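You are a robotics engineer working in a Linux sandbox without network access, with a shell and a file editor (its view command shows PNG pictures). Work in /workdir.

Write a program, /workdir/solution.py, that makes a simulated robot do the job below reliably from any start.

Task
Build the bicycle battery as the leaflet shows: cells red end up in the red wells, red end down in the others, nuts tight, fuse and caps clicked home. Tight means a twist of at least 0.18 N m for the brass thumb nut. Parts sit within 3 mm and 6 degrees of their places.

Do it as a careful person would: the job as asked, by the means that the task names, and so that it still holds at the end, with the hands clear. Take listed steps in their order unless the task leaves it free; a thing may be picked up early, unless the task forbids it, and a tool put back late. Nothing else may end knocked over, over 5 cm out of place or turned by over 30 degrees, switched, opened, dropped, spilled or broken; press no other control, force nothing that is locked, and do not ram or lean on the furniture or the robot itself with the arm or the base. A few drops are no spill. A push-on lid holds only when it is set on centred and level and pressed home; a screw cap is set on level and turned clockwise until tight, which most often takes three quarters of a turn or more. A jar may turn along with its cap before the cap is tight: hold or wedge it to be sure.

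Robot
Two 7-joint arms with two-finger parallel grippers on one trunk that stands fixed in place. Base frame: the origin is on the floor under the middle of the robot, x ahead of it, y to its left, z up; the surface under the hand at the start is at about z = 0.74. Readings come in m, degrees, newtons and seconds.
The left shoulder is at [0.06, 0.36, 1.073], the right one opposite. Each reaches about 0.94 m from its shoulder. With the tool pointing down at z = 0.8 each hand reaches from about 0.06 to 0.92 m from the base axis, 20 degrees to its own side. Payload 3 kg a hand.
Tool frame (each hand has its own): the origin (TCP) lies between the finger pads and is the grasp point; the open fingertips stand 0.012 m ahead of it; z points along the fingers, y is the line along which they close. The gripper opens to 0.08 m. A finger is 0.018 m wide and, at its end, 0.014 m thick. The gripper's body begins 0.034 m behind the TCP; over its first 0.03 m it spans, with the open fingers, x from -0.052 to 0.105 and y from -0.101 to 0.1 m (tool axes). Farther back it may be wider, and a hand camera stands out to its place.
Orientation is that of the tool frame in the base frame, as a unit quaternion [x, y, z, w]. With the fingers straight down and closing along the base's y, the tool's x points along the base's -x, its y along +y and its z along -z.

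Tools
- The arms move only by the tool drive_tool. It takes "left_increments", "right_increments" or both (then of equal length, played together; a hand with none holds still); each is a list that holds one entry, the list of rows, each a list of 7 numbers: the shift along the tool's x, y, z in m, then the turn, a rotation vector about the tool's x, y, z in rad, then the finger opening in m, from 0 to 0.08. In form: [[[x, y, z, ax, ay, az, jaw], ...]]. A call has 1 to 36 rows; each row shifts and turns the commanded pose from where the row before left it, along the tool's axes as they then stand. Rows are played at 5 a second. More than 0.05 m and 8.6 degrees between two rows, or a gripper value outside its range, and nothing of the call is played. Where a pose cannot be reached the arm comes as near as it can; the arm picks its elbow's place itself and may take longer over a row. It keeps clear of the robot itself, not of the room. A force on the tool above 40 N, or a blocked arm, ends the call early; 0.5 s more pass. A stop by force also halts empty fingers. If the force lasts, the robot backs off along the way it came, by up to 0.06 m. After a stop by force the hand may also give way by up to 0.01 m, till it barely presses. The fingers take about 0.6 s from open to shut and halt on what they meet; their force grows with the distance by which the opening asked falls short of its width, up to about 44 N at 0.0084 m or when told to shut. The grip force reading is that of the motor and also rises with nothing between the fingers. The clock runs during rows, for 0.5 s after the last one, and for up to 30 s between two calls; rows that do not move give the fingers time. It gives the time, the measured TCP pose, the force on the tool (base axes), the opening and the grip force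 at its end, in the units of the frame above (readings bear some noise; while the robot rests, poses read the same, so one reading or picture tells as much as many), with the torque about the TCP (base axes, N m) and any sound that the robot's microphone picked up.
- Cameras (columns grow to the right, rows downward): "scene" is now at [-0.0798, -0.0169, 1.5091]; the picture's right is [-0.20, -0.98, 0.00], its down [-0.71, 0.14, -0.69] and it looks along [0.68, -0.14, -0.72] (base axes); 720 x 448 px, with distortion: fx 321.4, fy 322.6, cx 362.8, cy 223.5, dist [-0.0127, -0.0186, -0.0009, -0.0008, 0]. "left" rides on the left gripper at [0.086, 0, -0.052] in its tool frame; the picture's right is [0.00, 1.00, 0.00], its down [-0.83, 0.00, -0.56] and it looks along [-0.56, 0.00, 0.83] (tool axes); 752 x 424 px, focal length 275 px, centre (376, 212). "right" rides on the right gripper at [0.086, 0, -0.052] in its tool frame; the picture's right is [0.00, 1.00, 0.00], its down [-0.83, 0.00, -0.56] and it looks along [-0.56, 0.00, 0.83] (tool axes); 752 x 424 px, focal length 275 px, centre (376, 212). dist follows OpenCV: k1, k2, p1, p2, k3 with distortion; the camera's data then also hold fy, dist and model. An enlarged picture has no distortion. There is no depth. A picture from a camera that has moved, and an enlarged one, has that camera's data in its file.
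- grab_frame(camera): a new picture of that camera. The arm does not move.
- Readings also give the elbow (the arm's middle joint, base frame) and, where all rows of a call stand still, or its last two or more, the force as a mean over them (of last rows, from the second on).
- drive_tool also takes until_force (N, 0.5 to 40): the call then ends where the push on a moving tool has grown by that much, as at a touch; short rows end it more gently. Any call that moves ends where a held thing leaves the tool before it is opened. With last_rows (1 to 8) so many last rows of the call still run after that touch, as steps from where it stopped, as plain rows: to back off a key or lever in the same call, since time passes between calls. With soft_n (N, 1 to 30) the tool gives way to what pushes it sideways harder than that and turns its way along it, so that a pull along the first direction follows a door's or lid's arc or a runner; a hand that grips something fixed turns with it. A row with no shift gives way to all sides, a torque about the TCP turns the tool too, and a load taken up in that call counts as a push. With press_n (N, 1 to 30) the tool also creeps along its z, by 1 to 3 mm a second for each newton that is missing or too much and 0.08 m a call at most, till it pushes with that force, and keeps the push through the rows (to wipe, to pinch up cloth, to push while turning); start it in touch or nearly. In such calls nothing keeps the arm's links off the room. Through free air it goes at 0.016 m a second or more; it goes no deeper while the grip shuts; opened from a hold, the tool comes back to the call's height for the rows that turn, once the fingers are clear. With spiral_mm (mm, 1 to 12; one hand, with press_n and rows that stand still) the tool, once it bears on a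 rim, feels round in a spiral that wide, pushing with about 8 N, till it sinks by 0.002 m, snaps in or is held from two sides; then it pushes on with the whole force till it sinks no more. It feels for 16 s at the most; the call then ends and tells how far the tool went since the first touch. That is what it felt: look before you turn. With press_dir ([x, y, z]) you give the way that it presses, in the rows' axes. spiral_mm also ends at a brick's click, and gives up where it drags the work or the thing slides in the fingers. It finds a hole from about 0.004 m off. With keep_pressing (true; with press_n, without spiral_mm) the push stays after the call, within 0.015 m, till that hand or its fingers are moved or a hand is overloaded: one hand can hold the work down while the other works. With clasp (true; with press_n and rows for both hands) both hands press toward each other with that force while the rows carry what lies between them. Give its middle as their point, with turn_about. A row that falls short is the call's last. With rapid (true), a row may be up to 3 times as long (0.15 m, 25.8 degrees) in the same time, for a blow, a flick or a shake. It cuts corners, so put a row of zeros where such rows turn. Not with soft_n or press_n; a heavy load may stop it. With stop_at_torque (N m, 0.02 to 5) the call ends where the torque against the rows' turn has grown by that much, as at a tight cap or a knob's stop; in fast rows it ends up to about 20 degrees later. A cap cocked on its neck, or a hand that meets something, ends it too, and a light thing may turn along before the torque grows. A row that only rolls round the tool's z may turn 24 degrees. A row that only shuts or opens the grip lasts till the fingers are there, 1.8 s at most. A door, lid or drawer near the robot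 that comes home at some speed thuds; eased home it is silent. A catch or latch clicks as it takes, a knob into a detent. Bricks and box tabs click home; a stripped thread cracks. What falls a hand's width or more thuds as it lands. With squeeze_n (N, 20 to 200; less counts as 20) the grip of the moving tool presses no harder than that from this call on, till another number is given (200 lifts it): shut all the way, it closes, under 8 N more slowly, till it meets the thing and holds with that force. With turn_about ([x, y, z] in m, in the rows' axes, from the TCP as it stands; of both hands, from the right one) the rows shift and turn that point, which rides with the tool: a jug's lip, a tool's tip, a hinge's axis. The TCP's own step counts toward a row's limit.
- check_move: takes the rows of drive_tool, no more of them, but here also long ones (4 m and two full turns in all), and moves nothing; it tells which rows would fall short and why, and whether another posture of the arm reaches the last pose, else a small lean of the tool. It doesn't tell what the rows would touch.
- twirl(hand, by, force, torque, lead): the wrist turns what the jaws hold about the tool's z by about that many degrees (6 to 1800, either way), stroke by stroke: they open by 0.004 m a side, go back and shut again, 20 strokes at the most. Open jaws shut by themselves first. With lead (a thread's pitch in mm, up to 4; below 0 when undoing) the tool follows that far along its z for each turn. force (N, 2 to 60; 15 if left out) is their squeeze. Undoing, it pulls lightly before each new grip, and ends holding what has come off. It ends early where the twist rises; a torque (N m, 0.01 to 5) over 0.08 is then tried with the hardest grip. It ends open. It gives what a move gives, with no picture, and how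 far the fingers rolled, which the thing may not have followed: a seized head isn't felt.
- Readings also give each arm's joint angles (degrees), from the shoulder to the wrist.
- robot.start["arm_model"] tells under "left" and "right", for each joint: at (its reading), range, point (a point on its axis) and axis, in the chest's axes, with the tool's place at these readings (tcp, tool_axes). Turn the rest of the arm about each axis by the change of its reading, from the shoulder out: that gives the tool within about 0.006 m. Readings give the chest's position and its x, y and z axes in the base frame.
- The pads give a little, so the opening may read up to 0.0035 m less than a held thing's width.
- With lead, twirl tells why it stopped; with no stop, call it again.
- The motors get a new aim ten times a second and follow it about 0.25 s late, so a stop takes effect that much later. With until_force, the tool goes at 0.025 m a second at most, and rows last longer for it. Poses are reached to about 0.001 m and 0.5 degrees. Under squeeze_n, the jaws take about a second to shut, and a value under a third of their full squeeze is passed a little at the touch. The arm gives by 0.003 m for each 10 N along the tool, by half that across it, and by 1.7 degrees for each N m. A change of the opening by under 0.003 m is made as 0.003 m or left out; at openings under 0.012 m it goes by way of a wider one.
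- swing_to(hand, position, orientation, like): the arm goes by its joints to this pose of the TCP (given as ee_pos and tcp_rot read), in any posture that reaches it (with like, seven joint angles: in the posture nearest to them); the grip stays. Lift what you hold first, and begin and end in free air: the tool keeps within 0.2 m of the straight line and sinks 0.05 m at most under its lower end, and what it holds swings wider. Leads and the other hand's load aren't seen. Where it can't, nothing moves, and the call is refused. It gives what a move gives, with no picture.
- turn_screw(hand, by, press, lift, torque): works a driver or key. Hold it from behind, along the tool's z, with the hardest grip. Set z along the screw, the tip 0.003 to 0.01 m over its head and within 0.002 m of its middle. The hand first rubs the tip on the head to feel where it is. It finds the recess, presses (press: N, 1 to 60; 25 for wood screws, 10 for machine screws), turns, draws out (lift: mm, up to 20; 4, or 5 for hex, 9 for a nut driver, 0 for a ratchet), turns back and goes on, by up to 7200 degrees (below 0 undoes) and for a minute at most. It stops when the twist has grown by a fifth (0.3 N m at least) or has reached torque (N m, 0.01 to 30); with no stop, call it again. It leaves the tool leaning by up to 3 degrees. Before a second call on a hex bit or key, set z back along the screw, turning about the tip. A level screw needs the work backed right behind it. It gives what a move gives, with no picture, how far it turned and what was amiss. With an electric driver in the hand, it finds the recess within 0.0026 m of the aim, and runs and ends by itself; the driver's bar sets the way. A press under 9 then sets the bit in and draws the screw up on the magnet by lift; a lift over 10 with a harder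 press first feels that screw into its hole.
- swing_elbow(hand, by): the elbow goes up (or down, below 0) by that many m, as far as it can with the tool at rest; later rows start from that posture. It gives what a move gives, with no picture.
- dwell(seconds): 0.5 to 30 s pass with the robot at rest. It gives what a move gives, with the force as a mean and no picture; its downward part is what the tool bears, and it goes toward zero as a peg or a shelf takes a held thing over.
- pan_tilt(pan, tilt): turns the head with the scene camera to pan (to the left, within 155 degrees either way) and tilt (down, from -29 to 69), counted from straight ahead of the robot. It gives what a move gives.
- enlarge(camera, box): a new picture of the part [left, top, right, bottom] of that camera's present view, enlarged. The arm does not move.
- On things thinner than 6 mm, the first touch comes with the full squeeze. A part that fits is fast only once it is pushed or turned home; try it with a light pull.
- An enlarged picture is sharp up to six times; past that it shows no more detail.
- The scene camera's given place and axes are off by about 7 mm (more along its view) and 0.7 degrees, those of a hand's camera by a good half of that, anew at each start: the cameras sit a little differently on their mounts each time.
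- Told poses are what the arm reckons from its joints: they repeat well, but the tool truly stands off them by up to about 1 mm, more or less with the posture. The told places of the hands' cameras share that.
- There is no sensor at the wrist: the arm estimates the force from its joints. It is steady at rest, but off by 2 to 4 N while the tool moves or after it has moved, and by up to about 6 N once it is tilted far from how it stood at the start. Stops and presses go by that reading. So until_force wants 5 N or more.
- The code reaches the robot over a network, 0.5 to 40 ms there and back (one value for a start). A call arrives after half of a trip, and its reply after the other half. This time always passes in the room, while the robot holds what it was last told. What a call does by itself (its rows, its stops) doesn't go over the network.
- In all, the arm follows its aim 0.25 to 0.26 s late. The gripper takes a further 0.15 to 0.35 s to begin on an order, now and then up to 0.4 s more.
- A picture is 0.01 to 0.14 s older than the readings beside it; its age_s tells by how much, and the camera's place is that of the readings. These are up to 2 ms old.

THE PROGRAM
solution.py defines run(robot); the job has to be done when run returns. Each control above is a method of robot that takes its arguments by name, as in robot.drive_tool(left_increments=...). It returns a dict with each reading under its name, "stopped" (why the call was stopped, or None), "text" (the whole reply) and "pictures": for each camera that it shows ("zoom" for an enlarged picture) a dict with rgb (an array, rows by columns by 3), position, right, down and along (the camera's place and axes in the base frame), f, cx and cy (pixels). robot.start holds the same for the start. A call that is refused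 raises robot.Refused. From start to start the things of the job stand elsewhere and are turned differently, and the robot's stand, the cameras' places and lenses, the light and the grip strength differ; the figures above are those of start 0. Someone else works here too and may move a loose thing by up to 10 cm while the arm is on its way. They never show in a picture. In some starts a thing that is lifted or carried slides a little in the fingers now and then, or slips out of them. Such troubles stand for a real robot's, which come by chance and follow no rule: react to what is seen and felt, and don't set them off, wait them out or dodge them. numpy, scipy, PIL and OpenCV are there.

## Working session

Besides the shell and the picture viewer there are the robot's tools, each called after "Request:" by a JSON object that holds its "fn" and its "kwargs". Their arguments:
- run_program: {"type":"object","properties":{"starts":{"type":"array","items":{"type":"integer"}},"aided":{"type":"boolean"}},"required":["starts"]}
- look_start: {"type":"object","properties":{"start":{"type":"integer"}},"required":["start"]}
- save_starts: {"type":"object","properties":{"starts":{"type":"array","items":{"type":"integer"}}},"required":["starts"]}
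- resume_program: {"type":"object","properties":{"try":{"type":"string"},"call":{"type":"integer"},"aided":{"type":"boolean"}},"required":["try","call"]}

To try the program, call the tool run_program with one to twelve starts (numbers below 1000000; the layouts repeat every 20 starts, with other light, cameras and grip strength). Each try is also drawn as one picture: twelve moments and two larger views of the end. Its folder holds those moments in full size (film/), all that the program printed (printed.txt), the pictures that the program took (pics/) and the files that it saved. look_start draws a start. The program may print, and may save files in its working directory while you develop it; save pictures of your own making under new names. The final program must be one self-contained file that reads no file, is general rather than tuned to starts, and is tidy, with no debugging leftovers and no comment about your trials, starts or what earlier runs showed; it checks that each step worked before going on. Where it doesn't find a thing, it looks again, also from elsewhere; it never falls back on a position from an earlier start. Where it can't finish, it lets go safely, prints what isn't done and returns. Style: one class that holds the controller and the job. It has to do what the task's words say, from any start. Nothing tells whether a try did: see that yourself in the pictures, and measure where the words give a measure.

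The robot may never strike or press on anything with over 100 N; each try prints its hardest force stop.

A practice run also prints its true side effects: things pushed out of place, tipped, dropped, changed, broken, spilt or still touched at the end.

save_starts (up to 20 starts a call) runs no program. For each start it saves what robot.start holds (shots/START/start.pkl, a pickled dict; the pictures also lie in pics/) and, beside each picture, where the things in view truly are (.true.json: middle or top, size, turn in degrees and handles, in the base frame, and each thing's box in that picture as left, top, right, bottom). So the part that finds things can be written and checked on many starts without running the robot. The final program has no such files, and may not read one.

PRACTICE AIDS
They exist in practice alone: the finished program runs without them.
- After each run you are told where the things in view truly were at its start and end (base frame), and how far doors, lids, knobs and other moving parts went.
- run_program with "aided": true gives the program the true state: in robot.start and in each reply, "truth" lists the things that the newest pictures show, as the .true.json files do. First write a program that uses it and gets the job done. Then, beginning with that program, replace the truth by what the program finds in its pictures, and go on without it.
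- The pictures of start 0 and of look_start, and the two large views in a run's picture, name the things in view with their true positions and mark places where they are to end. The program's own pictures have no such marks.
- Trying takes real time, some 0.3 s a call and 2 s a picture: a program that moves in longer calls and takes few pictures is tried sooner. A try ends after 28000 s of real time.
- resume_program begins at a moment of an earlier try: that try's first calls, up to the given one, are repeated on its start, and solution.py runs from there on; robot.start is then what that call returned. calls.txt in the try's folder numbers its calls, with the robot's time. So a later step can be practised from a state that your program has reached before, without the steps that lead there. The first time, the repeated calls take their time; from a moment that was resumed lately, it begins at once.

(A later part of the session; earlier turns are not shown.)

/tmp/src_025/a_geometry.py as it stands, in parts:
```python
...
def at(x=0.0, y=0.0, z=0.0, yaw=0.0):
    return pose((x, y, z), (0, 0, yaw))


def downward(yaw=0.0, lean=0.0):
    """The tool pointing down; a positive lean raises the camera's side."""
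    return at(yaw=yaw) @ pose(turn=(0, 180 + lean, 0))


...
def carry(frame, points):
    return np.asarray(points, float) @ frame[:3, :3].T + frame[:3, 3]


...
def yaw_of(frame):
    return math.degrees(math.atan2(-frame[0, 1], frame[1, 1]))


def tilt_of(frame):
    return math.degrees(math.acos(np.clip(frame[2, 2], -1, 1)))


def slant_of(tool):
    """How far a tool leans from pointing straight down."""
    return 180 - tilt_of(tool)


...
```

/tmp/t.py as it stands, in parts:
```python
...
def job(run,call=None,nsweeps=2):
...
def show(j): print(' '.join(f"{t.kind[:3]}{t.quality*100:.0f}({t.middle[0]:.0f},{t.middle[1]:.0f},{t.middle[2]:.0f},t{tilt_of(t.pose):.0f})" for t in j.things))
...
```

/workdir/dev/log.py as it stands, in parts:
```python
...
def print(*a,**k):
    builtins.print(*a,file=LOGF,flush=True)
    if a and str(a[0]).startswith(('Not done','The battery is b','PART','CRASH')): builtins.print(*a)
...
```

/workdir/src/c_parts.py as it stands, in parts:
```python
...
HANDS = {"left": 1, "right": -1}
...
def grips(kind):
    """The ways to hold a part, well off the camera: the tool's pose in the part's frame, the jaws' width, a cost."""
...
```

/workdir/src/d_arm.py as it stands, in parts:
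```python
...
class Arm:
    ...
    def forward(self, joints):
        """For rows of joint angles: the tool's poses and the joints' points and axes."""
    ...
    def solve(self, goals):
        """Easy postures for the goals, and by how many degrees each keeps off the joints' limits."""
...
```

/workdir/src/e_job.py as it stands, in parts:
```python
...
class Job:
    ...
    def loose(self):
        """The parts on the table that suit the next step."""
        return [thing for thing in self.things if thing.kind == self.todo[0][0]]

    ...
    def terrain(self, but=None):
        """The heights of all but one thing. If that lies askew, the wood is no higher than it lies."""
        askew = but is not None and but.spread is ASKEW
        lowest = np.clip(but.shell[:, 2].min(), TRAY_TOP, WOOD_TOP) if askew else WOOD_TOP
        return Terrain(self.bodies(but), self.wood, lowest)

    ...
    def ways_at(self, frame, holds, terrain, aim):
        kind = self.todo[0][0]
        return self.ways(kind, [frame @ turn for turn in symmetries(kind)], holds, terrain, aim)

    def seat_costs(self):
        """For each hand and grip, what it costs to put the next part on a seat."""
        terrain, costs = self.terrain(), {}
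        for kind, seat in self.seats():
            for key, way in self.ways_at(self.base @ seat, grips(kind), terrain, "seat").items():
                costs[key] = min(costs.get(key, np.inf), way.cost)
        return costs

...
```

```bash
cd /workdir && ./mk && grep -h -A1 "meet the other arm" runs/026_start103/log.txt runs/042_start123/log.txt | cut -c1-250 | head -20; cp dev/oj.py /tmp/t.py; cat >> /tmp/t.py <<'EOF'
np.set_printoptions(precision=0,suppress=True,linewidth=200)
j=job('046_start143',345); j.out=set(HANDS)
show(j); holds=grips('fuse'); onward=j.seat_costs(); print({k:round(v,1) for k,v in onward.items()})
th=j.loose()[0]; print(th.pose, tilt_of(th.pose))
for k,w in j.ways_at(th.pose,holds,j.terrain(th),'take').items():
    print(k,round(w.cost,1),onward.get(k),'wrist',carry(w.tool,(0,0,-200)),'slant',round(slant_of(w.tool)),'yaw',round(yaw_of(w.tool)), j.arm[k[0]].solve([w.tool]))
a=j.arm['right']; q=a.solve([at(330,-560,1280)@downward(-30)])[0]; print(q, a.forward(q)[1])
EOF
python3 /tmp/t.py
```

```text
      >> ['left hand out of reach, approached as far as the arm can: row 26 (row 26: the arm would meet the other arm; short by 0.012 m and 3.0 degrees)']
      play c341 travel left ok=False {} z=914.0 err=[-0.14 38.12 14.15] rot=[ 6.65 -2.39 -7.07] F=[-1.0, 1.8, 0.0] T=[0.02, 0.16, -0.29] jaw=30.6/0N None
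--
      >> ['left hand out of reach, approached as far as the arm can: row 26 (row 26: the arm would meet the other arm; short by 0.016 m and 4.0 degrees)']
      play c360 travel left ok=False {} z=914.3 err=[-2.84 42.82 14.45] rot=[ 7.16 -2.64 -7.16] F=[0.4, 2.3, 1.2] T=[-0.13, 0.23, -0.05] jaw=30.3/0N None
--
      >> ['left hand out of reach, approached as far as the arm can: row 26 (row 26: the arm would meet the other arm; short by 0.012 m and 3.0 degrees)']
      play c381 travel left ok=False {} z=917.3 err=[ 0.4  37.54 17.45] rot=[ 6.7  -2.56 -7.08] F=[0.1, 2.3, -0.9] T=[-0.03, -0.04, -0.11] jaw=30.9/0N None
--
      >> ['left hand out of reach, approached as far as the arm can: row 26 (row 26: the arm would meet the other arm; short by 0.014 m and 3.0 degrees)']
      play c404 travel left ok=False {} z=912.5 err=[-0.15 41.44 12.65] rot=[ 7.26 -2.25 -7.3 ] F=[-0.3, 2.8, 0.8] T=[-0.14, 0.22, -0.22] jaw=30.9/0N None
--
      >> ['left hand out of reach, approached as far as the arm can: row 26 (row 26: the arm would meet the other arm; short by 0.017 m and 4.0 degrees)']
      play c423 travel left ok=False {} z=914.4 err=[-0.82 44.38 14.55] rot=[ 7.36 -2.71 -7.62] F=[-0.6, 1.9, 0.7] T=[-0.04, 0.23, -0.17] jaw=30.6/0N None
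--
      >> ['left hand out of reach, approached as far as the arm can: row 26 (row 26: the arm would meet the other arm; short by 0.015 m and 3.0 degrees)']
      play c444 travel left ok=False {} z=916.1 err=[ 1.65 40.82 16.25] rot=[ 7.07 -2.52 -7.52] F=[-0.8, 2.8, 1.9] T=[-0.16, 0.19, -0.14] jaw=31.2/0N None
--
      >> ['left hand out of reach, approached as far as the arm can: row 26 (row 26: the arm would meet the other arm; short by 0.013 m and 3.0 degrees)']
      play c339 travel left ok=False {} z=913.2 err=[-0.97 39.4  13.35] rot=[ 6.74 -2.41 -6.91] F=[1.4, 0.2, 0.1] T=[0.04, 0.17, 0.08] jaw=30.5/0N None
lea100(860,28,874,t57) cov100(663,-175,793,t0) cap100(482,112,747,t0) nut100(394,255,746,t0) nut100(429,188,746,t0) cap100(358,-50,747,t0) fus100(344,-177,743,t90)
{('left', 0): np.float64(1.1), ('left', 1): np.float64(7.5), ('left', 2): np.float64(7.5), ('left', 3): np.float64(18.5), ('left', 4): np.float64(15.8), ('left', 45): np.float64(6.4), ('left', 46): np.float64(9.8), ('left', 47): np.float64(9.8), ('left', 48): np.float64(13.3), ('left', 49): np.float64(14.9), ('left', 50): np.float64(19.7), ('left', 52): np.float64(23.1), ('right', 0): np.float64(1.9), ('right', 1): np.float64(9.5), ('right', 2): np.float64(8.2), ('right', 3): np.float64(14.1), ('right', 4): np.float64(12.8), ('right', 45): np.float64(5.7), ('right', 46): np.float64(11.0), ('right', 47): np.float64(9.1), ('right', 49): np.float64(13.5)}
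[[   0.   -0.   -1.  355.]
 [  -1.    0.   -0. -171.]
 [   0.    1.   -0.  743.]
 [   0.    0.    0.    1.]] 90.00059475847381
('left', 4) 12.4 15.757575247448296 wrist [ 216. -248.  884.] slant 45 yaw -151 (array([[ 89.,  50., -19., 101., -39.,  50., -45.]]), array([49.]))
('left', 5) 8.5 None wrist [ 344. -177.  943.] slant 0 yaw 29 (array([[ 66.,  42.,  -4., 111.,   5.,  27.,  88.]]), array([31.]))
('left', 6) 8.5 None wrist [ 344. -177.  943.] slant 0 yaw -151 (array([[ 62.,  42.,  -0., 111.,  -0.,  27., -89.]]), array([57.]))
('left', 9) 11.2 None wrist [ 286. -209.  931.] slant 20 yaw -151 (array([[ 78.,  44., -13., 109., -21.,  32., -65.]]), array([55.]))
('left', 10) 14.5 None wrist [ 286. -209.  931.] slant 20 yaw 29 (array([[ 95.,  48., -30., 110.,   4.,  30.,  99.]]), array([20.]))
('left', 11) 9.5 None wrist [ 346. -175.  943.] slant 0 yaw -151 (array([[ 62.,  42.,  -0., 112.,  -0.,  27., -89.]]), array([57.]))
('left', 12) 9.5 None wrist [ 346. -175.  943.] slant 0 yaw 29 (array([[ 65.,  42.,  -3., 111.,   5.,  27.,  88.]]), array([31.]))
('left', 13) 11.2 None wrist [ 406. -142.  931.] slant 20 yaw -151 (array([[  46.,   44.,   14.,  110.,   21.,   31., -113.]]), array([55.]))
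('left', 14) 11.3 None wrist [ 406. -142.  931.] slant 20 yaw 29 (array([[ 46.,  44.,  13., 110.,  21.,  31.,  67.]]), array([52.]))
('left', 15) 17.6 None wrist [ 278. -184.  931.] slant 20 yaw -173 (array([[ 82.,  43., -18., 115., -21.,  20., -85.]]), array([53.]))
('left', 17) 15.9 None wrist [ 346. -175.  943.] slant 0 yaw -173 (array([[  62.,   42.,   -0.,  112.,   -0.,   27., -111.]]), array([57.]))
('left', 18) 20.8 None wrist [ 346. -175.  943.] slant 0 yaw 51 (array([[ 77.,  43., -14., 111.,  20.,  29., 100.]]), array([19.]))
('left', 19) 17.6 None wrist [ 414. -167.  931.] slant 20 yaw -173 (array([[  50.,   45.,    9.,  104.,   17.,   42., -130.]]), array([54.]))
('left', 20) 18.6 None wrist [ 389. -122.  931.] slant 20 yaw 51 (array([[ 43.,  43.,  18., 115.,  23.,  19.,  85.]]), array([34.]))
('left', 21) 17.9 None wrist [ 303. -229.  931.] slant 20 yaw -129 (array([[ 74.,  45.,  -9., 103., -17.,  43., -49.]]), array([54.]))
('left', 22) 16.9 None wrist [ 278. -184.  931.] slant 20 yaw 7 (array([[ 88.,  45., -23., 115., -10.,  19.,  88.]]), array([31.]))
('left', 23) 16.1 None wrist [ 346. -175.  943.] slant 0 yaw -129 (array([[ 62.,  42.,  -0., 112.,  -0.,  27., -67.]]), array([57.]))
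('left', 24) 15.1 None wrist [ 346. -175.  943.] slant 0 yaw 7 (array([[ 62.,  42.,  -0., 111.,  -0.,  27.,  69.]]), array([50.]))
('left', 25) 17.9 None wrist [ 389. -122.  931.] slant 20 yaw -129 (array([[ 41.,  43.,  19., 115.,  20.,  19., -93.]]), array([52.]))
('left', 26) 16.9 None wrist [ 414. -167.  931.] slant 20 yaw 7 (array([[ 50.,  45.,   9., 104.,  17.,  42.,  50.]]), array([54.]))
('left', 27) 19.4 None wrist [ 293. -132.  931.] slant 20 yaw 141 (array([[  78.,   42.,  -14.,  122.,   -3.,   -1., -148.]]), array([32.]))
('left', 28) 22.6 None wrist [ 354. -243.  931.] slant 20 yaw 97 (array([[  56.,   49.,    9.,   94.,  -16.,   58., -189.]]), array([20.]))
('left', 29) 16.6 None wrist [ 346. -175.  943.] slant 0 yaw 141 (array([[  62.,   42.,   -0.,  111.,   -0.,   27., -157.]]), array([52.]))
('left', 30) 21.9 None wrist [ 346. -175.  943.] slant 0 yaw 97 (array([[  48.,   43.,   13.,  111.,  -19.,   28., -189.]]), array([20.]))
('left', 31) 18.7 None wrist [ 399. -218.  931.] slant 20 yaw 141 (array([[  58.,   48.,    3.,   94.,    6.,   56., -163.]]), array([46.]))
('left', 33) 17.1 None wrist [ 354. -243.  931.] slant 20 yaw -83 (array([[ 66.,  49.,  -3.,  94.,  -5.,  57., -15.]]), array([50.]))
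('left', 34) 17.1 None wrist [ 293. -132.  931.] slant 20 yaw -39 (array([[ 78.,  42., -14., 122.,  -3.,  -1.,  32.]]), array([32.]))
('left', 35) 15.4 None wrist [ 346. -175.  943.] slant 0 yaw -83 (array([[ 62.,  42.,  -0., 111.,  -0.,  27., -21.]]), array([57.]))
('left', 36) 14.4 None wrist [ 346. -175.  943.] slant 0 yaw -39 (array([[ 62.,  42.,  -0., 111.,  -0.,  27.,  23.]]), array([57.]))
('left', 37) 17.1 None wrist [ 338. -108.  931.] slant 20 yaw -83 (array([[ 47.,  42.,  13., 122.,   2.,  -2., -29.]]), array([31.]))
('left', 38) 16.5 None wrist [ 399. -218.  931.] slant 20 yaw -39 (array([[58., 48.,  3., 94.,  6., 56., 17.]]), array([51.]))
('left', 39) 15.7 None wrist [ 313. -116.  931.] slant 20 yaw 119 (array([[  62.,   42.,   -1.,  123.,   -4.,   -4., -175.]]), array([29.]))
('left', 40) 15.7 None wrist [ 379. -235.  931.] slant 20 yaw 119 (array([[  59.,   49.,    3.,   93.,   -2.,   58., -178.]]), array([31.]))
('left', 41) 14.0 None wrist [ 346. -175.  943.] slant 0 yaw 119 (array([[  59.,   42.,    2.,  111.,   -4.,   27., -177.]]), array([32.]))
('left', 42) 14.0 None wrist [ 346. -175.  943.] slant 0 yaw 119 (array([[  59.,   42.,    2.,  111.,   -4.,   27., -177.]]), array([32.]))
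('left', 43) 15.7 None wrist [ 379. -235.  931.] slant 20 yaw 119 (array([[  59.,   49.,    3.,   93.,   -2.,   58., -178.]]), array([31.]))
('left', 44) 15.7 None wrist [ 313. -116.  931.] slant 20 yaw 119 (array([[  62.,   42.,   -1.,  123.,   -4.,   -4., -175.]]), array([29.]))
('right', 5) 10.8 None wrist [ 344. -177.  943.] slant 0 yaw 29 (array([[ 33.,  21.,   0., 162.,   0.,  -4.,   4.]]), array([12.]))
('right', 6) 13.7 None wrist [ 344. -177.  943.] slant 0 yaw -151 (array([[  33.,   21.,   -0.,  162.,   -2.,   -3., -175.]]), array([12.]))
('right', 11) 14.6 None wrist [ 346. -175.  943.] slant 0 yaw -151 (array([[  33.,   21.,   -0.,  162.,   -2.,   -3., -175.]]), array([12.]))
('right', 12) 11.7 None wrist [ 346. -175.  943.] slant 0 yaw 29 (array([[ 33.,  21.,   0., 162.,   0.,  -3.,   4.]]), array([12.]))
('right', 13) 13.2 None wrist [ 406. -142.  931.] slant 20 yaw -151 (array([[  29.,   22.,    3.,  150.,   -1.,   28., -177.]]), array([24.]))
('right', 14) 10.3 None wrist [ 406. -142.  931.] slant 20 yaw 29 (array([[ 32.,  22.,   1., 150.,   2.,  28.,   2.]]), array([24.]))
('right', 17) 20.2 None wrist [ 346. -175.  943.] slant 0 yaw -173 (array([[  33.,   21.,    0.,  162.,    0.,   -3., -154.]]), array([12.]))
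('right', 18) 19.0 None wrist [ 346. -175.  943.] slant 0 yaw 51 (array([[ 33.,  21.,   0., 162.,   0.,  -3., -18.]]), array([12.]))
('right', 19) 19.0 None wrist [ 414. -167.  931.] slant 20 yaw -173 (array([[  25.,   22.,    5.,  151.,   13.,   26., -169.]]), array([23.]))
('right', 20) 17.6 None wrist [ 389. -122.  931.] slant 20 yaw 51 (array([[ 38.,  22.,  -4., 151.,  -9.,  27.,  -8.]]), array([23.]))
('right', 23) 21.9 None wrist [ 346. -175.  943.] slant 0 yaw -129 (array([[  30.,   22.,   -3.,  161.,  -24.,   -3., -179.]]), array([13.]))
('right', 24) 18.1 None wrist [ 346. -175.  943.] slant 0 yaw 7 (array([[ 33.,  21.,   0., 162.,   0.,  -3.,  26.]]), array([12.]))
('right', 25) 21.7 None wrist [ 389. -122.  931.] slant 20 yaw -129 (array([[  28.,   22.,    4.,  150.,  -17.,   28., -182.]]), array([24.]))
('right', 26) 16.8 None wrist [ 414. -167.  931.] slant 20 yaw 7 (array([[ 25.,  22.,   5., 151.,  13.,  26.,  11.]]), array([23.]))
('right', 27) 22.8 None wrist [ 293. -132.  931.] slant 20 yaw 141 (array([[ 75.,  29., -42., 153., -82.,   0., -21.]]), array([21.]))
('right', 28) 22.5 None wrist [ 354. -243.  931.] slant 20 yaw 97 (array([[-22.,  33.,  38., 164.,  -2., -13., -84.]]), array([10.]))
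('right', 29) 19.5 None wrist [ 346. -175.  943.] slant 0 yaw 141 (array([[  33.,   21.,    0.,  162.,    0.,   -3., -108.]]), array([12.]))
('right', 30) 19.7 None wrist [ 346. -175.  943.] slant 0 yaw 97 (array([[ 33.,  21.,   0., 162.,   0.,  -3., -64.]]), array([12.]))
('right', 31) 20.1 None wrist [ 399. -218.  931.] slant 20 yaw 141 (array([[  13.,   22.,   17.,  154.,   45.,   17., -156.]]), array([20.]))
('right', 32) 19.7 None wrist [ 338. -108.  931.] slant 20 yaw 97 (array([[ 51.,  22., -15., 154., -38.,  19., -23.]]), array([20.]))
('right', 33) 23.3 None wrist [ 354. -243.  931.] slant 20 yaw -83 (array([[-23.,  33.,  42., 164.,   7., -13.,  89.]]), array([10.]))
('right', 34) 22.3 None wrist [ 293. -132.  931.] slant 20 yaw -39 (array([[ 88.,  32., -34., 162.,  20.,  -8.,  76.]]), array([12.]))
('right', 35) 20.5 None wrist [ 346. -175.  943.] slant 0 yaw -83 (array([[ 37.,  22.,   3., 160.,  32.,  -2.,  91.]]), array([14.]))
('right', 36) 18.9 None wrist [ 346. -175.  943.] slant 0 yaw -39 (array([[ 33.,  21.,   0., 162.,   0.,  -3.,  72.]]), array([12.]))
('right', 38) 19.5 None wrist [ 399. -218.  931.] slant 20 yaw -39 (array([[ 13.,  22.,  17., 154.,  45.,  17.,  24.]]), array([20.]))
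('right', 39) 17.2 None wrist [ 313. -116.  931.] slant 20 yaw 119 (array([[ 54.,  22., -20., 154., -61.,  14., -24.]]), array([20.]))
('right', 40) 17.6 None wrist [ 379. -235.  931.] slant 20 yaw 119 (array([[  12.,   22.,   21.,  154.,   71.,   13., -158.]]), array([20.]))
('right', 41) 16.1 None wrist [ 346. -175.  943.] slant 0 yaw 119 (array([[ 33.,  21.,   0., 162.,   0.,  -3., -86.]]), array([12.]))
('right', 42) 16.1 None wrist [ 346. -175.  943.] slant 0 yaw 119 (array([[ 33.,  21.,   0., 162.,   0.,  -3., -86.]]), array([12.]))
('right', 43) 17.6 None wrist [ 379. -235.  931.] slant 20 yaw 119 (array([[  12.,   22.,   21.,  154.,   71.,   13., -158.]]), array([20.]))
('right', 44) 17.2 None wrist [ 313. -116.  931.] slant 20 yaw 119 (array([[ 54.,  22., -20., 154., -61.,  14., -24.]]), array([20.]))
[[-36. -38.   0. 123.  -0.  95.  -6.]] [[[  60. -360. 1073.]
  [  60. -360. 1073.]
  [ -96. -245. 1323.]
  [ -43. -284. 1373.]
  [ 259. -508. 1487.]
  [ 259. -508. 1487.]
  [ 330. -560. 1380.]]]
```

```bash
cd /workdir && ls shots/0 shots/0/pics; head -c 700 shots/0/pics/*scene.true.json; echo; sed -n 1,20p src/c_survey.py; grep -n "in_bounds" src/*.py; grep -n "spiral" dev/*.py | head
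```

```text
shots/0:
pics
start.pkl

shots/0/pics:
000_left.json
000_left.png
000_left.true.json
000_right.json
000_right.png
000_right.true.json
000_scene.json
000_scene.png
000_scene.true.json
{"time_s": 0.0, "things": [{"name": "battery base", "centre": [0.638, -0.197, 0.801], "size": [0.176, 0.06, 0.122], "yaw": -105.0, "tilt": 0, "foot_top_z": [0.74, 0.862], "box": [345, 193, 399, 229]}, {"name": "lithium cell", "centre": [0.685, 0.04, 0.78], "size": [0.021, 0.021, 0.07], "yaw": -105.0, "tilt": 0, "foot_top_z": [0.745, 0.815], "box": [293, 205, 302, 222]}, {"name": "lithium cell", "centre": [0.721, 0.173, 0.78], "size": [0.021, 0.021, 0.07], "yaw": -105.0, "tilt": 180, "foot_top_z": [0.745, 0.815], "box": [252, 204, 262, 220]}, {"name": "lithium cell", "centre": [0.746, 0.071, 0.78], "size": [0.021, 0.021, 0.07], "yaw": -105.0, "tilt": 0, "foot_top_z": [0.745, 0.815], "box": [2
# ------------------------------------------------------------------------------ finding the parts

CELL, MAP_CORNER, MAP_SIZE = 2.0, np.array([60.0, -760.0]), (540, 760)
PLACES = MAP_CORNER + CELL * np.mgrid[:MAP_SIZE[0], :MAP_SIZE[1]].transpose(1, 2, 0)


def in_bounds(points):
    """Whether points lie over the part of the table that is well away from the walls."""
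    return (points[..., 0] < 910) & (np.abs(points[..., 1]) < 550)


def map_index(points):
    """The row and column of the table's map under each point."""
    index = np.round((points[..., :2] - MAP_CORNER) / CELL).astype(int)
    return tuple(np.moveaxis(np.clip(index, 0, np.array(MAP_SIZE) - 1), -1, 0))


class Thing:
    """A thing of the job, where it was last seen."""

src/c_survey.py:7:def in_bounds(points):
src/c_survey.py:165:            score = np.float32(self.table & within & (look is LEAFLET or in_bounds(PLACES)))
src/e_job.py:353:                     and in_bounds(carry(frame @ grip.tool, (0, 0, -200)))]
```

```bash
cd /workdir && cat src/b_view.py; sed -n 1,168p src/a_geometry.py | grep -nE "^def |^class |^[A-Z_]+ =" ; sed -n '/^def fit(/,/^def best_of/p' src/*.py
```

```text
# ------------------------------------------------------------------------------------- pictures


def camera_pose(picture):
    frame = pose(1000 * np.array(picture["position"], float))
    frame[:3, :3] = Rotation.from_matrix(np.array([picture["right"], picture["down"], picture["along"]]).T).as_matrix()
    return frame


class View:
    """A picture of a hand's camera, with the hand's state. mount is the camera's pose in the tool frame."""

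    def __init__(self, picture, hand, tcp, jaw, mount):
        self.rgb = np.asarray(picture["rgb"], np.float32)
        self.f = picture["f"]
        self.centre = np.array([picture["cx"], picture["cy"]]) - 0.5
        self.hand, self.tcp, self.jaw, self.mount = hand, tcp, jaw, mount

    @property
    def camera(self):
        return self.tcp @ self.mount

    def project(self, points):
        local = carry(inv(self.camera), points)
        return self.f * local[..., :2] / np.maximum(local[..., 2:], 1.0) + self.centre

    def inside(self, pixels, border=4):
        return ((pixels > border) & (pixels < np.array(self.rgb.shape[1::-1]) - 1 - border)).all(-1)

    def sees(self, points, bodies):
        """Which points lie in the picture, hidden neither by the fingers nor by the bodies."""
        free = self.inside(self.project(points))
        for frame, shape in [(self.tcp, fingers(self.jaw, 1.5)), *bodies]:
            free[free] = cut(frame, shape, points[free], self.camera[:3, 3], 0.25) == 0
        return free

    def colours(self, points):
        """The hues and the saturations at those of the points that are in view."""
        rgb = sample(cv2.blur(self.rgb, (3, 3)), self.project(points)[None])
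        return cv2.cvtColor(rgb / 255, cv2.COLOR_RGB2HSV)[0, :, :2][self.sees(points, [])].T

    def edges(self, frame, shape, bodies):
        """A shape's visible edge points (its own frame), their pixels and normals in the picture."""
        eye = carry(inv(frame), self.camera[:3, 3])
        points, along = outline(shape, eye, max(1.0, 9 * norm(eye) / self.f))
        free = self.sees(carry(frame, points), [(frame, shape), *bodies])
        points, along = points[free], along[free]
        pixels = self.project(carry(frame, points))
        along = self.project(carry(frame, points + 0.1 * along)) - pixels
        along /= np.linalg.norm(along, axis=1, keepdims=True) + 1e-9
        return points, pixels, np.c_[along[:, 1], -along[:, 0]]

    def step_near(self, pixels, normals, reach):
        """For each pixel, how far along its normal the nearest strong change of colour lies."""
        steps = np.arange(-reach - 2, reach + 2.01, 0.5)
        along = np.c_[-normals[:, 1], normals[:, 0]]
        grid = (pixels[:, None, None] + steps[None, :, None, None] * normals[:, None, None]
                + np.arange(-2, 3)[None, None, :, None] * along[:, None, None])
        colours = sample(np.sqrt(self.rgb + 8), grid.reshape(len(pixels), -1, 2))
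        colours = colours.reshape(len(pixels), len(steps), 5, 3).mean(2)
        change = np.linalg.norm(colours[:, 4:] - colours[:, :-4], axis=2)
        steps = steps[2:-2]
        peak = (change[:, 1:-1] >= change[:, :-2]) & (change[:, 1:-1] > change[:, 2:])
        merit = peak * np.sqrt(change[:, 1:-1]) * np.exp(-0.5 * (steps[1:-1] / reach) ** 2)
        best, rows = merit.argmax(1) + 1, np.arange(len(pixels))
        before, top, after = (change[rows, best + i] for i in (-1, 0, 1))
        offset = steps[best] + 0.25 * (before - after) / np.minimum(before - 2 * top + after, -1e-6)
        found = peak[rows, best - 1] & (top > 0.55)
        return np.where(found, offset, 0), found


def sample(image, pixels):
    pixels = pixels.astype(np.float32)
    return cv2.remap(image, pixels[..., 0], pixels[..., 1], cv2.INTER_LINEAR, borderMode=cv2.BORDER_REPLICATE)


Fit = namedtuple("Fit", "pose support count")


def best_of(fits):
    return max(fits, key=lambda one: one.support)


def fit(views, shape, guess, spread, reach, bodies=(), axes=np.eye(4), mount_spread=None):
    """Lays a shape's edges on those in the views.

    spread: how far the pose may be from the guess (along the x, y, z of axes, and about them).
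    reach: how far edges are looked for at first. With mount_spread, the camera's mount is fitted too.
    Gives the pose, the share of the visible edge points that were met, and their number.
    """
    frame, mount = guess, views[0].mount
    turn = axes[:3, :3].T @ guess[:3, :3]
    weight = block_diag(turn, turn, np.eye(6)) / np.r_[spread, mount_spread or [1e-6] * 6][:, None]
    weight = weight.T @ weight
    support, count = 0.0, 0
    for share in (1, 0.7, 0.45, 0.25, 0.1, 0, 0):
        slopes, offsets, scales, count = [], [], [], 0
        for view in views:
            points, pixels, normals = view.edges(frame, shape, bodies)
            if len(points) == 0:
                continue
            to_camera = inv(view.camera) @ frame
            local = carry(to_camera, points)
            span = max(3.0, round(max(share * reach, 0.6) * view.f / np.median(local[:, 2])))
            offset, found = view.step_near(pixels, normals, span)
            seen = np.c_[normals, -(normals * local[:, :2]).sum(1) / local[:, 2]] * view.f / local[:, 2:]
            own = seen @ to_camera[:3, :3]
            slope = np.c_[own, np.radians(np.cross(points, own)), -seen, -np.radians(np.cross(local, seen))]
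            slopes.append(slope[found])
            offsets.append(offset[found])
            scales.append(np.full(found.sum(), span / 4))
            count += len(points)
        if count < 8:
            return Fit(frame, 0.0, count)
        slope, offset, scale = np.vstack(slopes), np.concatenate(offsets), np.concatenate(scales)
        gone = np.r_[twist(inv(guess) @ frame), twist(inv(mount) @ views[0].mount)]
        step = np.zeros(12)
        for _ in range(5):
            trust = 0.25 / (scale ** 2 + (offset - slope @ step) ** 2)
            step = np.linalg.solve(slope.T @ (trust[:, None] * slope) + weight,
                                   slope.T @ (trust * offset) - weight @ gone)
        support = float((np.abs(offset - slope @ step) < 2 * scale).sum() / count)
        frame = frame @ pose(step[:3], step[3:6])
        if mount_spread:
            for view in views:
                view.mount = view.mount @ pose(step[6:9], step[9:])
    return Fit(frame, support, count)


19:def pose(shift=(0, 0, 0), turn=(0, 0, 0)):
27:def at(x=0.0, y=0.0, z=0.0, yaw=0.0):
31:def downward(yaw=0.0, lean=0.0):
36:def inv(frame):
40:def carry(frame, points):
44:def twist(frame):
49:def yaw_of(frame):
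53:def tilt_of(frame):
57:def slant_of(tool):
62:def raised(frame, by):
66:def wrap(angle, period=360.0):
70:def norm(vector):
79:def box(length, width, low, high, x=0.0, y=0.0):
84:def rod(radius, low, high, x=0.0, y=0.0):
89:def ring(radius, z, count=8):
94:def grid(xs, ys, zs):
98:def border(x, y, z):
103:def placed(shape, frame):
109:def outline(shape, eye, gap):
141:def corners(frame, shape):
147:def cut(frame, shape, starts, ends, skin=0.0):
def fit(views, shape, guess, spread, reach, bodies=(), axes=np.eye(4), mount_spread=None):
    """Lays a shape's edges on those in the views.

    spread: how far the pose may be from the guess (along the x, y, z of axes, and about them).
    reach: how far edges are looked for at first. With mount_spread, the camera's mount is fitted too.
    Gives the pose, the share of the visible edge points that were met, and their number.
    """
    frame, mount = guess, views[0].mount
    turn = axes[:3, :3].T @ guess[:3, :3]
    weight = block_diag(turn, turn, np.eye(6)) / np.r_[spread, mount_spread or [1e-6] * 6][:, None]
    weight = weight.T @ weight
    support, count = 0.0, 0
    for share in (1, 0.7, 0.45, 0.25, 0.1, 0, 0):
        slopes, offsets, scales, count = [], [], [], 0
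        for view in views:
            points, pixels, normals = view.edges(frame, shape, bodies)
            if len(points) == 0:
                continue
            to_camera = inv(view.camera) @ frame
            local = carry(to_camera, points)
            span = max(3.0, round(max(share * reach, 0.6) * view.f / np.median(local[:, 2])))
            offset, found = view.step_near(pixels, normals, span)
            seen = np.c_[normals, -(normals * local[:, :2]).sum(1) / local[:, 2]] * view.f / local[:, 2:]
            own = seen @ to_camera[:3, :3]
            slope = np.c_[own, np.radians(np.cross(points, own)), -seen, -np.radians(np.cross(local, seen))]
            slopes.append(slope[found])
            offsets.append(offset[found])
            scales.append(np.full(found.sum(), span / 4))
            count += len(points)
        if count < 8:
            return Fit(frame, 0.0, count)
        slope, offset, scale = np.vstack(slopes), np.concatenate(offsets), np.concatenate(scales)
        gone = np.r_[twist(inv(guess) @ frame), twist(inv(mount) @ views[0].mount)]
        step = np.zeros(12)
        for _ in range(5):
            trust = 0.25 / (scale ** 2 + (offset - slope @ step) ** 2)
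            step = np.linalg.solve(slope.T @ (trust[:, None] * slope) + weight,
                                   slope.T @ (trust * offset) - weight @ gone)
        support = float((np.abs(offset - slope @ step) < 2 * scale).sum() / count)
        frame = frame @ pose(step[:3], step[3:6])
        if mount_spread:
            for view in views:
                view.mount = view.mount @ pose(step[6:9], step[9:])
    return Fit(frame, support, count)


# ------------------------------------------------------------------------------------- the hand

HANDS = {"left": 1, "right": -1}
ENDS = (-1, 1)
EYE = (86, 0, -52)  # the camera's place in the tool frame


def fingers(jaw, margin=0.0):
    """The two fingers in the tool frame."""
    return [box(width + 2 * margin, thick + 2 * margin, low, high + margin, y=side * (jaw + thick) / 2)
            for side in ENDS for width, thick, low, high in ((18, 14, -8, 12), (21, 26, -40, -8))]


def hand_points(jaw):
    """Points on the fingers, the gripper's body, its camera and the wrist, with a little room."""
    points = [(x, side * (jaw / 2 + y), z) for side in ENDS for x in (-8, 0, 8)
              for y, z in ((0, 13), (6, 13), (12, 13), (14, 6), (0, 0), (17, -4), (22, -12), (26, -24))]
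    points += grid(range(-24, 25, 8), np.linspace(-100, 100, 26), [-30])
    points += grid(range(-52, -30, 7), range(-48, 49, 8), [-41])
    points += grid(range(56, 106, 7), range(-24, 25, 8), [-43]) + grid([110], range(-24, 25, 8), (-55, -70))
    points += grid((-32, 32), np.linspace(-100, 100, 26), [-50]) + grid((-24, 0, 24), (-104, 104), (-50, -80))
    points += ring(62, -75, 32) + ring(65, -130, 24) + ring(130, -200, 32)
    return np.array(points, float)


# ------------------------------------------------------------------------------------- the parts

TABLE, TRAY_TOP, WOOD_TOP = 740.0, 745.5, 757.0
PITCH, STUD_X, POST_X, THREAD = 25.0, 74.0, 21.0, 1.25
WELLS = [(PITCH * (a - 2), PITCH * (b - 0.5), (a + b) % 2 == 0) for a in range(5) for b in range(2)]

SHAPE = {
    "leaflet": [box(431, 322, -2, 0, y=161)],
    "base": [box(176, 59, 0, 7.8), box(169.3, 52.7, 7.8, 30)]
            + [rod(3.95, 30, 120.8, e * STUD_X) for e in ENDS] + [rod(3.05, 122, 122, e * STUD_X) for e in ENDS]
            + [rod(11.8 if red else 11.45, 30, 30, x, y) for x, y, red in WELLS],
    "red cell": [rod(10.5, 0.8, 68.4), rod(8.45, -0.1, -0.1), rod(5.3, 69.3, 69.3)],
    "blue cell": [rod(10.5, 1.6, 69.2), rod(5.3, 0.7, 0.7), rod(8.45, 70, 70)],
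    "spacer": [rod(8, 0, 36), rod(4.5, 0, 0), rod(4.5, 36, 36)],
    "holder": [box(169.3, 52.6, 0, 12)] + [rod(5.2, 12, 12, e * STUD_X) for e in ENDS]
              + [rod(11.7, 12, 12, x, y) for x, y, _ in WELLS],
    "board": [box(166, 48, 0, 8), box(24, 10, 8, 16), box(16, 3.3, 16, 16)]
             + [rod(4.5, 8, 8, e * STUD_X) for e in ENDS]
             + [box(10.3, 7.4, 8.2, 8.2, PITCH * k, e * 16.5) for k in range(-2, 3) for e in ENDS],
    "fuse": [box(18.9, 5.2, 6.6, 19)] + [box(5.4, 0.8, 0, 6.6, e * 4.6) for e in ENDS],
    "cover": [box(176, 59.6, 0, 107)] + [rod(4.4, 107, 107, e * STUD_X) for e in ENDS]
             + [rod(r, low, high, e * POST_X) for e in ENDS
                for r, low, high in ((6.35, 107, 113), (5.6, 114, 114), (2.6, 114, 114))],
    "nut": [rod(12.1, 0.8, 11.3), rod(11.43, 12, 12), rod(4.24, 12, 12)],
    "cap": [rod(9.8, 0, 13.2), rod(9, 14, 14)],
}

# The leaflet's steps: each part with its seat in the base's frame. A "red cell" is one that is to
# stand red end up, a "blue cell" one that is to stand red end down.
STEPS = ([("red cell", at(x, y, 8)) for x, y, red in WELLS if red]
         + [("blue cell", at(x, y, 8)) for x, y, red in WELLS if not red]
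         + [("spacer", at(e * STUD_X, 0, 30)) for e in ENDS]
         + [("holder", at(z=66)), ("board", at(z=78)), ("fuse", at(z=87.4)), ("cover", at(z=8))]
         + [("nut", at(e * STUD_X, 0, 115)) for e in ENDS]
         + [("cap", at(e * POST_X, 0, 115)) for e in ENDS])
SITS_ON = {"fuse": "board", "cap": "cover"}

# How a part is handled. height: the grasp point over its underside; play: the room around it in
# the open jaws; slack: how much higher it may be taken; entry: how far over its seat it first
# meets the battery; drop: how far over its seat it may be let go; lean: how far the tool may lean
# at the seat; aside: how far it is held to the side so that the camera sees the battery; push: the
# force in N with which it is set on.
Handling = namedtuple("Handling", "height play squeeze slack entry drop lean aside push")
HANDLING = {
    "red cell": Handling(69, 10, 30, 1, 22, 16.5, 25, 0, 7),
    "blue cell": Handling(69, 10, 30, 1, 22, 16.5, 25, 0, 7),
    "spacer": Handling(39, 12, 30, 1, 92, 55, 50, 0, 7),
    "holder": Handling(13.5, 10, 30, 5, 56, 8, 30, 115, 7),
    "board": Handling(21, 10, 30, 3, 44, 4, 25, 115, 7),
    "fuse": Handling(20, 12, 40, 4, 6.6, 5, 50, 0, 18),
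    "cover": Handling(101, 18, 40, 1, 82, 1, 25, 170, 7),
    "nut": Handling(13.5, 12, 40, 1, 7, 7.5, 4, 0, 6),
    "cap": Handling(14, 12, 30, 1, 7, 1, 25, 0, 24),
}


# By how much a part may be tipped when it is left on the table. A flat one then drops onto a face.
TIPPED = {"red cell": [90], "blue cell": [90], "spacer": [90], "fuse": [90], "nut": [25], "cap": [25, 112]}


def symmetries(kind):
    """The turns about its own z that leave a part as it is."""
    return [at(yaw=yaw) for yaw in range(0, 360, 15 if SHAPE[kind][0].round else 180)]


Grip = namedtuple("Grip", "tool width cost")


def grips(kind):
    """The ways to hold a part, well off the camera: the tool's pose in the part's frame, the jaws' width, a cost."""
    body, height = SHAPE[kind][0], HANDLING[kind].height
    middle, result = (body.low + body.high) / 2, []
    if body.round or kind == "fuse":
        for lean in (0, 20, -20, 45, -45, 90, -90, 135, -135):
            z = middle + (height - middle) * max(0, math.cos(math.radians(lean)))
< truncated lines 297-1340 >
...nd(thing)
            self.set_jaw(hand, grip.width + HANDLING[thing.kind].play)
            raise Trouble("the jaws didn't take it")
        view, tilt = self.close_up(hand, thing.body), 3 if thing.spread is ASKEW else 0.3
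        aside = (inv(view.tcp) @ thing.pose @ grip.tool)[1, 3]
        best = centred = Fit(at(*-aside * view.tcp[:3, 1]) @ thing.pose, 0.3, 0)
        for turn in (0, 22, -22) if self.opening(hand) < grip.width - 3.5 else [0]:
            if best.support < 0.6:
                guess = at(*thing.middle, turn) @ at(*-thing.middle) @ centred.pose
                found = fit([view], thing.shape, guess, (2, 2, tilt, tilt, tilt, 4), 3, self.bodies(thing))
                best = found if found.support > best.support + 0.1 and found.count > FEW else best
        self.things.remove(thing)
        self.astray = True
        self.load = Load(hand, thing.kind, inv(view.tcp) @ best.pose, self.opening(hand))
        self.rise(hand)

    def check_load(self):
        if self.load and self.opening(self.load.hand) < self.load.width - 4:
            self.load = None
            raise Trouble("it slipped out of the fingers")

    def measure_load(self):
        """Follows the load if it has slid in the fingers. Tells whether it is found there, or hidden by them."""
        guess, shape = self.held_body()
        view, others = self.close_up(self.load.hand, (guess, shape), rim=10), self.bodies()
        best = steady = fit([view], shape, guess, (0.15, 0.3, 0.15, 0.4, 0.15, 0.3), 1, others, view.tcp)
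        if steady.count < FEW:
            best = steady = Fit(guess, 0.5 + steady.support / 2, 0)
        for slide, turn in product((0, 5), (0, 6, -6, 15, -15)):
            if best.support < 0.8:
                slid = view.tcp @ pose((0, 0, slide), (0, turn, 0)) @ self.load.pose
                found = fit([view], shape, slid, (3, 0.3, 2, 0.5, 3, 0.5), 3, others, view.tcp)
                if found.support > max(best.support, steady.support + 0.1) and found.count > FEW:
                    best = found
        if best.support > 0.4:
            self.load = self.load._replace(pose=inv(view.tcp) @ best.pose)
        return best.support > 0.4

    # -------------------------------------------------------------------------- putting it down

    def put(self):
        kind = self.load.kind
        ways = [(self.load_way([self.base @ step[1] @ turn for turn in symmetries(kind)], "seat"), step)
                for step in self.seats()]
        ways = [(way, step) for way, step in ways if way]
        if ways:
            self.insert(*min(ways, key=lambda pair: pair[0].cost))
        else:
            self.set_down(*self.relays(self.seat_costs()))

    def set_down(self, frames, onward=None):
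        """Leaves the load on the table in the handiest of these poses, or else as it hangs from the upright hand."""
        hand, kind, held, _ = self.load
        ways = [self.load_way([frame @ turn for turn in symmetries(kind)], "leave") for frame in frames]
        totals = [way.cost + cost if way else np.inf for way, cost in zip(ways, onward or [0] * len(ways))]
        if min(totals, default=np.inf) < np.inf:
            way = ways[np.argmin(totals)]
        else:
            lie = raised(downward() @ held, -Thing(kind, downward() @ held).shell[:, 2].min())
            frames = [place @ at(yaw=yaw) @ lie for place in self.free_places(kind) for yaw in FULL_TURN]
            way = self.load_way(frames, "leave")
        if way is None:
            raise Trouble("there is no place for it")
        self.travel(hand, way.tool)
        self.lower(hand, raised(way.tool, way.lift + 12))
        self.move(hand, raised(way.tool, way.lift + 4), raised(way.tool, way.lift - 1), step=3, until_force=6)
        self.check_load()
        self.things.append(Thing(kind, way.frame))
        self.astray = False
        self.let_go()
        self.rise(hand)

    def let_go(self):
        load, self.load = self.load, None
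        if load:
            self.set_jaw(load.hand, load.width + HANDLING[load.kind].play)

    def peek(self, hand, tool, aside):
        """Goes to where the camera sees the battery past the load."""
        tools = [self.aloft(hand, self.base @ at(y=y) @ inv(self.base) @ tool) for y in {-aside, 0, aside}]
        lifts = self.terrain().lift(tools, self.bulk(hand), 10)
        tools = [raised(tool, lift) for tool, lift in zip(tools, lifts)]
        views = [View(self.lens[hand], hand, tool, self.load.width, self.mount[hand]) for tool in tools]
        seen = [len(view.edges(self.base, self.battery(), [(view.tcp @ self.load.pose, SHAPE[self.load.kind])])[0])
                for view in views]
        rooms = self.arm[hand].solve(tools)[1]
        self.travel(hand, tools[np.argmax(np.minimum(seen, 300) / 4 + np.minimum(rooms, 40) - 99 * (rooms < 3)
                                          - lifts / 4)])

    def insert(self, way, step):
        """Brings the load over its seat, by the camera, and lowers it onto it."""
        hand, kind = self.load[:2]
        handling, target = HANDLING[kind], inv(self.base) @ way.frame
        self.peek(hand, way.tool, handling.aside)
        if not self.measure_load():
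            self.set_down(self.rests())
            raise Trouble("it sits oddly in the fingers")
        for _ in range(1 if handling.aside else 2):
            way = self.load_way([self.locate_battery(hand, kind) @ target], "seat")
            if way is None:
                return
            if handling.aside:
                self.travel(hand, way.tool)
            if self.tcp(hand)[2, 3] > way.tool[2, 3] + handling.entry + 7:
                self.lower(hand, raised(way.tool, handling.entry + 4))
        self.heard = ""
        if kind == "fuse":
            self.plug_in(way)
        elif not self.push_in(way):
            raise Trouble("it didn't go in")
        if kind == "nut":
            self.screw_down(hand, step)
        self.let_go()
        self.confirm(hand, step)

    def plug_in(self, way):
        """Pushes the fuse into its narrow slot, aimed by a close-up of that; anew while it jams in the mouth."""
        hand, handling = self.load.hand, HANDLING["fuse"]
        socket, height = placed(SHAPE["board"][1:3], at(z=-9.4)), handling.entry
        for aside in (0, 0, 0.7, -0.7, 0):
            self.move(hand, raised(way.tool, height + 3), step=5)
            view = self.close_up(hand, (way.frame, socket), rim=10)
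            found = fit([view], socket, way.frame, (1, 0.5, 0.5, 0.05, 0.05, 0.1), 1.5, [self.held_body()], way.frame)
            tool = at(*(found.pose @ at(aside) - way.frame)[:2, 3]) @ way.tool
            self.settle(hand, raised(tool, height + 2.5))
            self.move(hand, raised(tool, -16), step=2, until_force=handling.push)
            self.check_load()
            height = (self.tcp(hand) - tool)[2, 3]
            if self.clicked() or height < 3.7:
                break

    def push_in(self, way):
        """Lowers the load onto its seat, centring it anew if it catches. Tells whether it may be let go."""
        hand, kind = self.load[:2]
        handling, tight = HANDLING[kind], kind in SITS_ON
        top, end = handling.entry + 3, -16 if tight else way.lift or -2.5
        for _ in range(3):
            self.settle(hand, raised(way.tool, top))
            heights = {z for z in [*np.arange(top - 2, top - 11, -2), end + 4, end + 2] if end < z < top} | {end}
            self.move(hand, *[raised(way.tool, height) for height in sorted(heights, reverse=True)],
                      step=2 if tight else 5, until_force=handling.push)
            self.check_load()
            if tight and not self.clicked():
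                self.measure_load()
            part = self.held_body()[0]
            guided = (part - way.frame)[2, 3] < (handling.entry - 1.4 if tight else handling.drop + 2.5)
            if self.clicked() or guided and tilt_of(part) < 8:
                return True
            top = self.tcp(hand)[2, 3] - way.tool[2, 3] + 1
        return tight

    def confirm(self, hand, step):
        """Presses a part home where it needs that, and ticks its step off if it then sits right."""
        kind = step[0]
        self.rise(hand)
        for force in (24, 30, 35, 38, None):
            part = self.find_on_seat(hand, step, HANDLING[kind].entry / 2)
            if part is None:
                raise Trouble("it is not on its seat")
            height = (part - self.base @ step[1])[2, 3]
            if height < 2.9 and (kind not in SITS_ON or self.clicked() or force is None and height < 1):
                break
            if force is None or kind in ("nut", "spacer"):
                raise Trouble("it doesn't go down")
            if kind == "fuse" and tilt_of(part) > 10:
                return self.take_back(hand, step)
            hand = self.press(hand, step, force)
        self.todo = [other for other in self.todo if other is not step]
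        self.built.append(step)
        self.mapped &= kind != "board"
        self.astray = False

    def find_on_seat(self, hand, step, likely):
        """The pose of a part on its seat, looked for there and at a likely height over it; None if it is not seen."""
        kind, seat = step[0], self.base @ step[1]
        view = self.close_up(hand, (seat, SHAPE[kind]), rim=20)
        rest = [other for other in [("base", at()), *self.built] if other is not step]
        others = [(self.base @ place, SHAPE[name]) for name, place in rest]
        others += [thing.body for thing in self.things] + [self.held_body()] * self.holds(hand)
        best = best_of(fit([view], SHAPE[kind], raised(seat, up), (0.6, 0.6, 3, 0.5, 0.5, 0.5), 2.5, others)
                       for up in (0, likely))
        if kind == "fuse" and best.support < 0.75:
            tipped = [seat @ pose((-tip / 12, 0, 4), (0, tip, 0)) for tip in (-24, -12, 12, 24)]
            best = best_of([best] + [fit([view], SHAPE[kind], one, (2, 2, 2, 5, 5, 5), 2.5, others) for one in tipped])
        return best.pose if best.support > 0.55 and has_its_colour(kind, best.pose, view) else None

    def hover(self, hand, step, grip):
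        """Goes over a seat with this hand or, if need be, the other. Gives the hand and its pose for the grip."""
        kind, seat = step
        ways = self.ways(kind, [self.base @ seat @ turn for turn in symmetries(kind)], [grip], self.terrain(), "seat")
        if not ways:
            raise Trouble("no hand can get at it")
        hand = hand if (hand, 0) in ways else next(iter(ways))[0]
        tool = inv(self.base) @ ways[hand, 0].tool
        self.travel(hand, self.base @ tool, jaw=40)
        return hand, self.locate_battery(hand, kind) @ tool

    def press(self, hand, step, force):
        """Pushes a part down with the shut fingers. Tells which hand did it."""
        top = max(prism.high for prism in SHAPE[step[0]] if prism.x == 0)
        hand, tool = self.hover(hand, step, Grip(at(z=top + 12) @ downward(90), -HANDLING[step[0]].play, 0))
        self.jaw[hand] = 0.0
        self.move(hand, raised(tool, self.tcp(hand)[2, 3] - tool[2, 3]), raised(tool, -22), step=2, until_force=force)
        self.jaw[hand] = 40.0
        self.rise(hand)
        return hand

    def take_back(self, hand, step):
        """Takes a fuse that stands tipped in its slot's mouth; the jaws set it upright as they shut."""
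        grip = grips("fuse")[0]
        hand, tool = self.hover(hand, step, grip)
        self.lower(hand, raised(tool, 5))
        self.things.append(Thing("fuse", raised(tool @ inv(grip.tool), 5), ASKEW))
        self.grasp(hand, self.things[-1], grip)

    def search_seats(self):
        """Looks whether a part that went astray is on a seat, and goes on with it there. Tells if so."""
        kind = self.todo[0][0]
        for step in self.seats():
            self.things = [thing for thing in self.things if not thing.is_like(Thing(kind, self.base @ step[1]))]
            ways = self.ways_at(self.base @ step[1], grips(kind), self.terrain(), "seat")
            if ways:
                (hand, index), way = min(ways.items(), key=lambda item: item[1].cost)
                self.travel(hand, way.tool, jaw=grips(kind)[index].width + HANDLING[kind].play)
                self.locate_battery(hand, kind)
                if self.find_on_seat(hand, step, HANDLING[kind].entry) is not None:
                    if kind == "nut":
                        self.screw_down(hand, step)
                    self.confirm(hand, step)
                    return True
        return False

    # ------------------------------------------------------------------------------- the nuts

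    def roll(self, hand, start, axis, by, step, lead=0.0, **options):
        """Turns the tool from a pose clockwise about an upright axis, going down by the lead in each turn."""
        angles = np.linspace(0, by, math.ceil(abs(by) / step) + 1)
        poses = [at(*axis, -lead * a / 360, -a) @ at(*-axis) @ start for a in angles]
        return self.play(hand, poses + poses[-1:], **options)

    def screw_down(self, hand, step):
        """Turns a nut down its stud, stroke by stroke, till it is tight.

        The twist is the torque that goes when the jaws open. The fingers slide round a tight nut
        before the battery turns along.
        """
        for _ in range(16):
            if not self.load:
                self.regrip(hand, step)
            axis = self.held_body()[0][:2, 3]
            room = max(self.arm[hand].rolls(self.reading[hand + "_joint angles"])[1] - 25, 1)
            free = self.roll(hand, raised(self.tcp(hand), -0.7), axis, room, 12, THREAD, stop_at_torque=0.3)
            if not free:
                self.roll(hand, self.tcp(hand), axis, 12, 3)
            torque = self.reading[hand + "_ft_torque"][2]
            self.let_go()
            if not free and torque - self.reading[hand + "_ft_torque"][2] > TIGHT:
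                return
        raise Trouble("it doesn't get tight")

    def regrip(self, hand, step):
        """Winds the open hand back and takes the nut on its stud."""
        tool, handling = self.tcp(hand), HANDLING["nut"]
        back = self.arm[hand].rolls(self.reading[hand + "_joint angles"])[0] + 20
        self.roll(hand, tool, tool[:2, 3], min(back, -1), 23.9)
        seat = self.locate_battery(hand, "nut") @ step[1]
        nut = self.find_on_seat(hand, step, min((tool - seat)[2, 3] - handling.height, handling.entry))
        if nut is None:
            raise Trouble("it is not on its stud")
        nut = raised(seat, (nut - seat)[2, 3])
        goal = at(*nut[:3, 3] + (0, 0, handling.height)) @ downward(yaw_of(self.tcp(hand)))
        if self.tcp(hand)[2, 3] > goal[2, 3] + 4:
            self.lower(hand, raised(goal, 2))
        self.settle(hand, goal)
        self.set_jaw(hand, 0, squeeze_n=handling.squeeze)
        self.load = Load(hand, "nut", inv(self.tcp(hand)) @ nut, 2 * SHAPE["nut"][0].half_x)
        self.check_load()


def run(robot):
    Job(robot).run()
```

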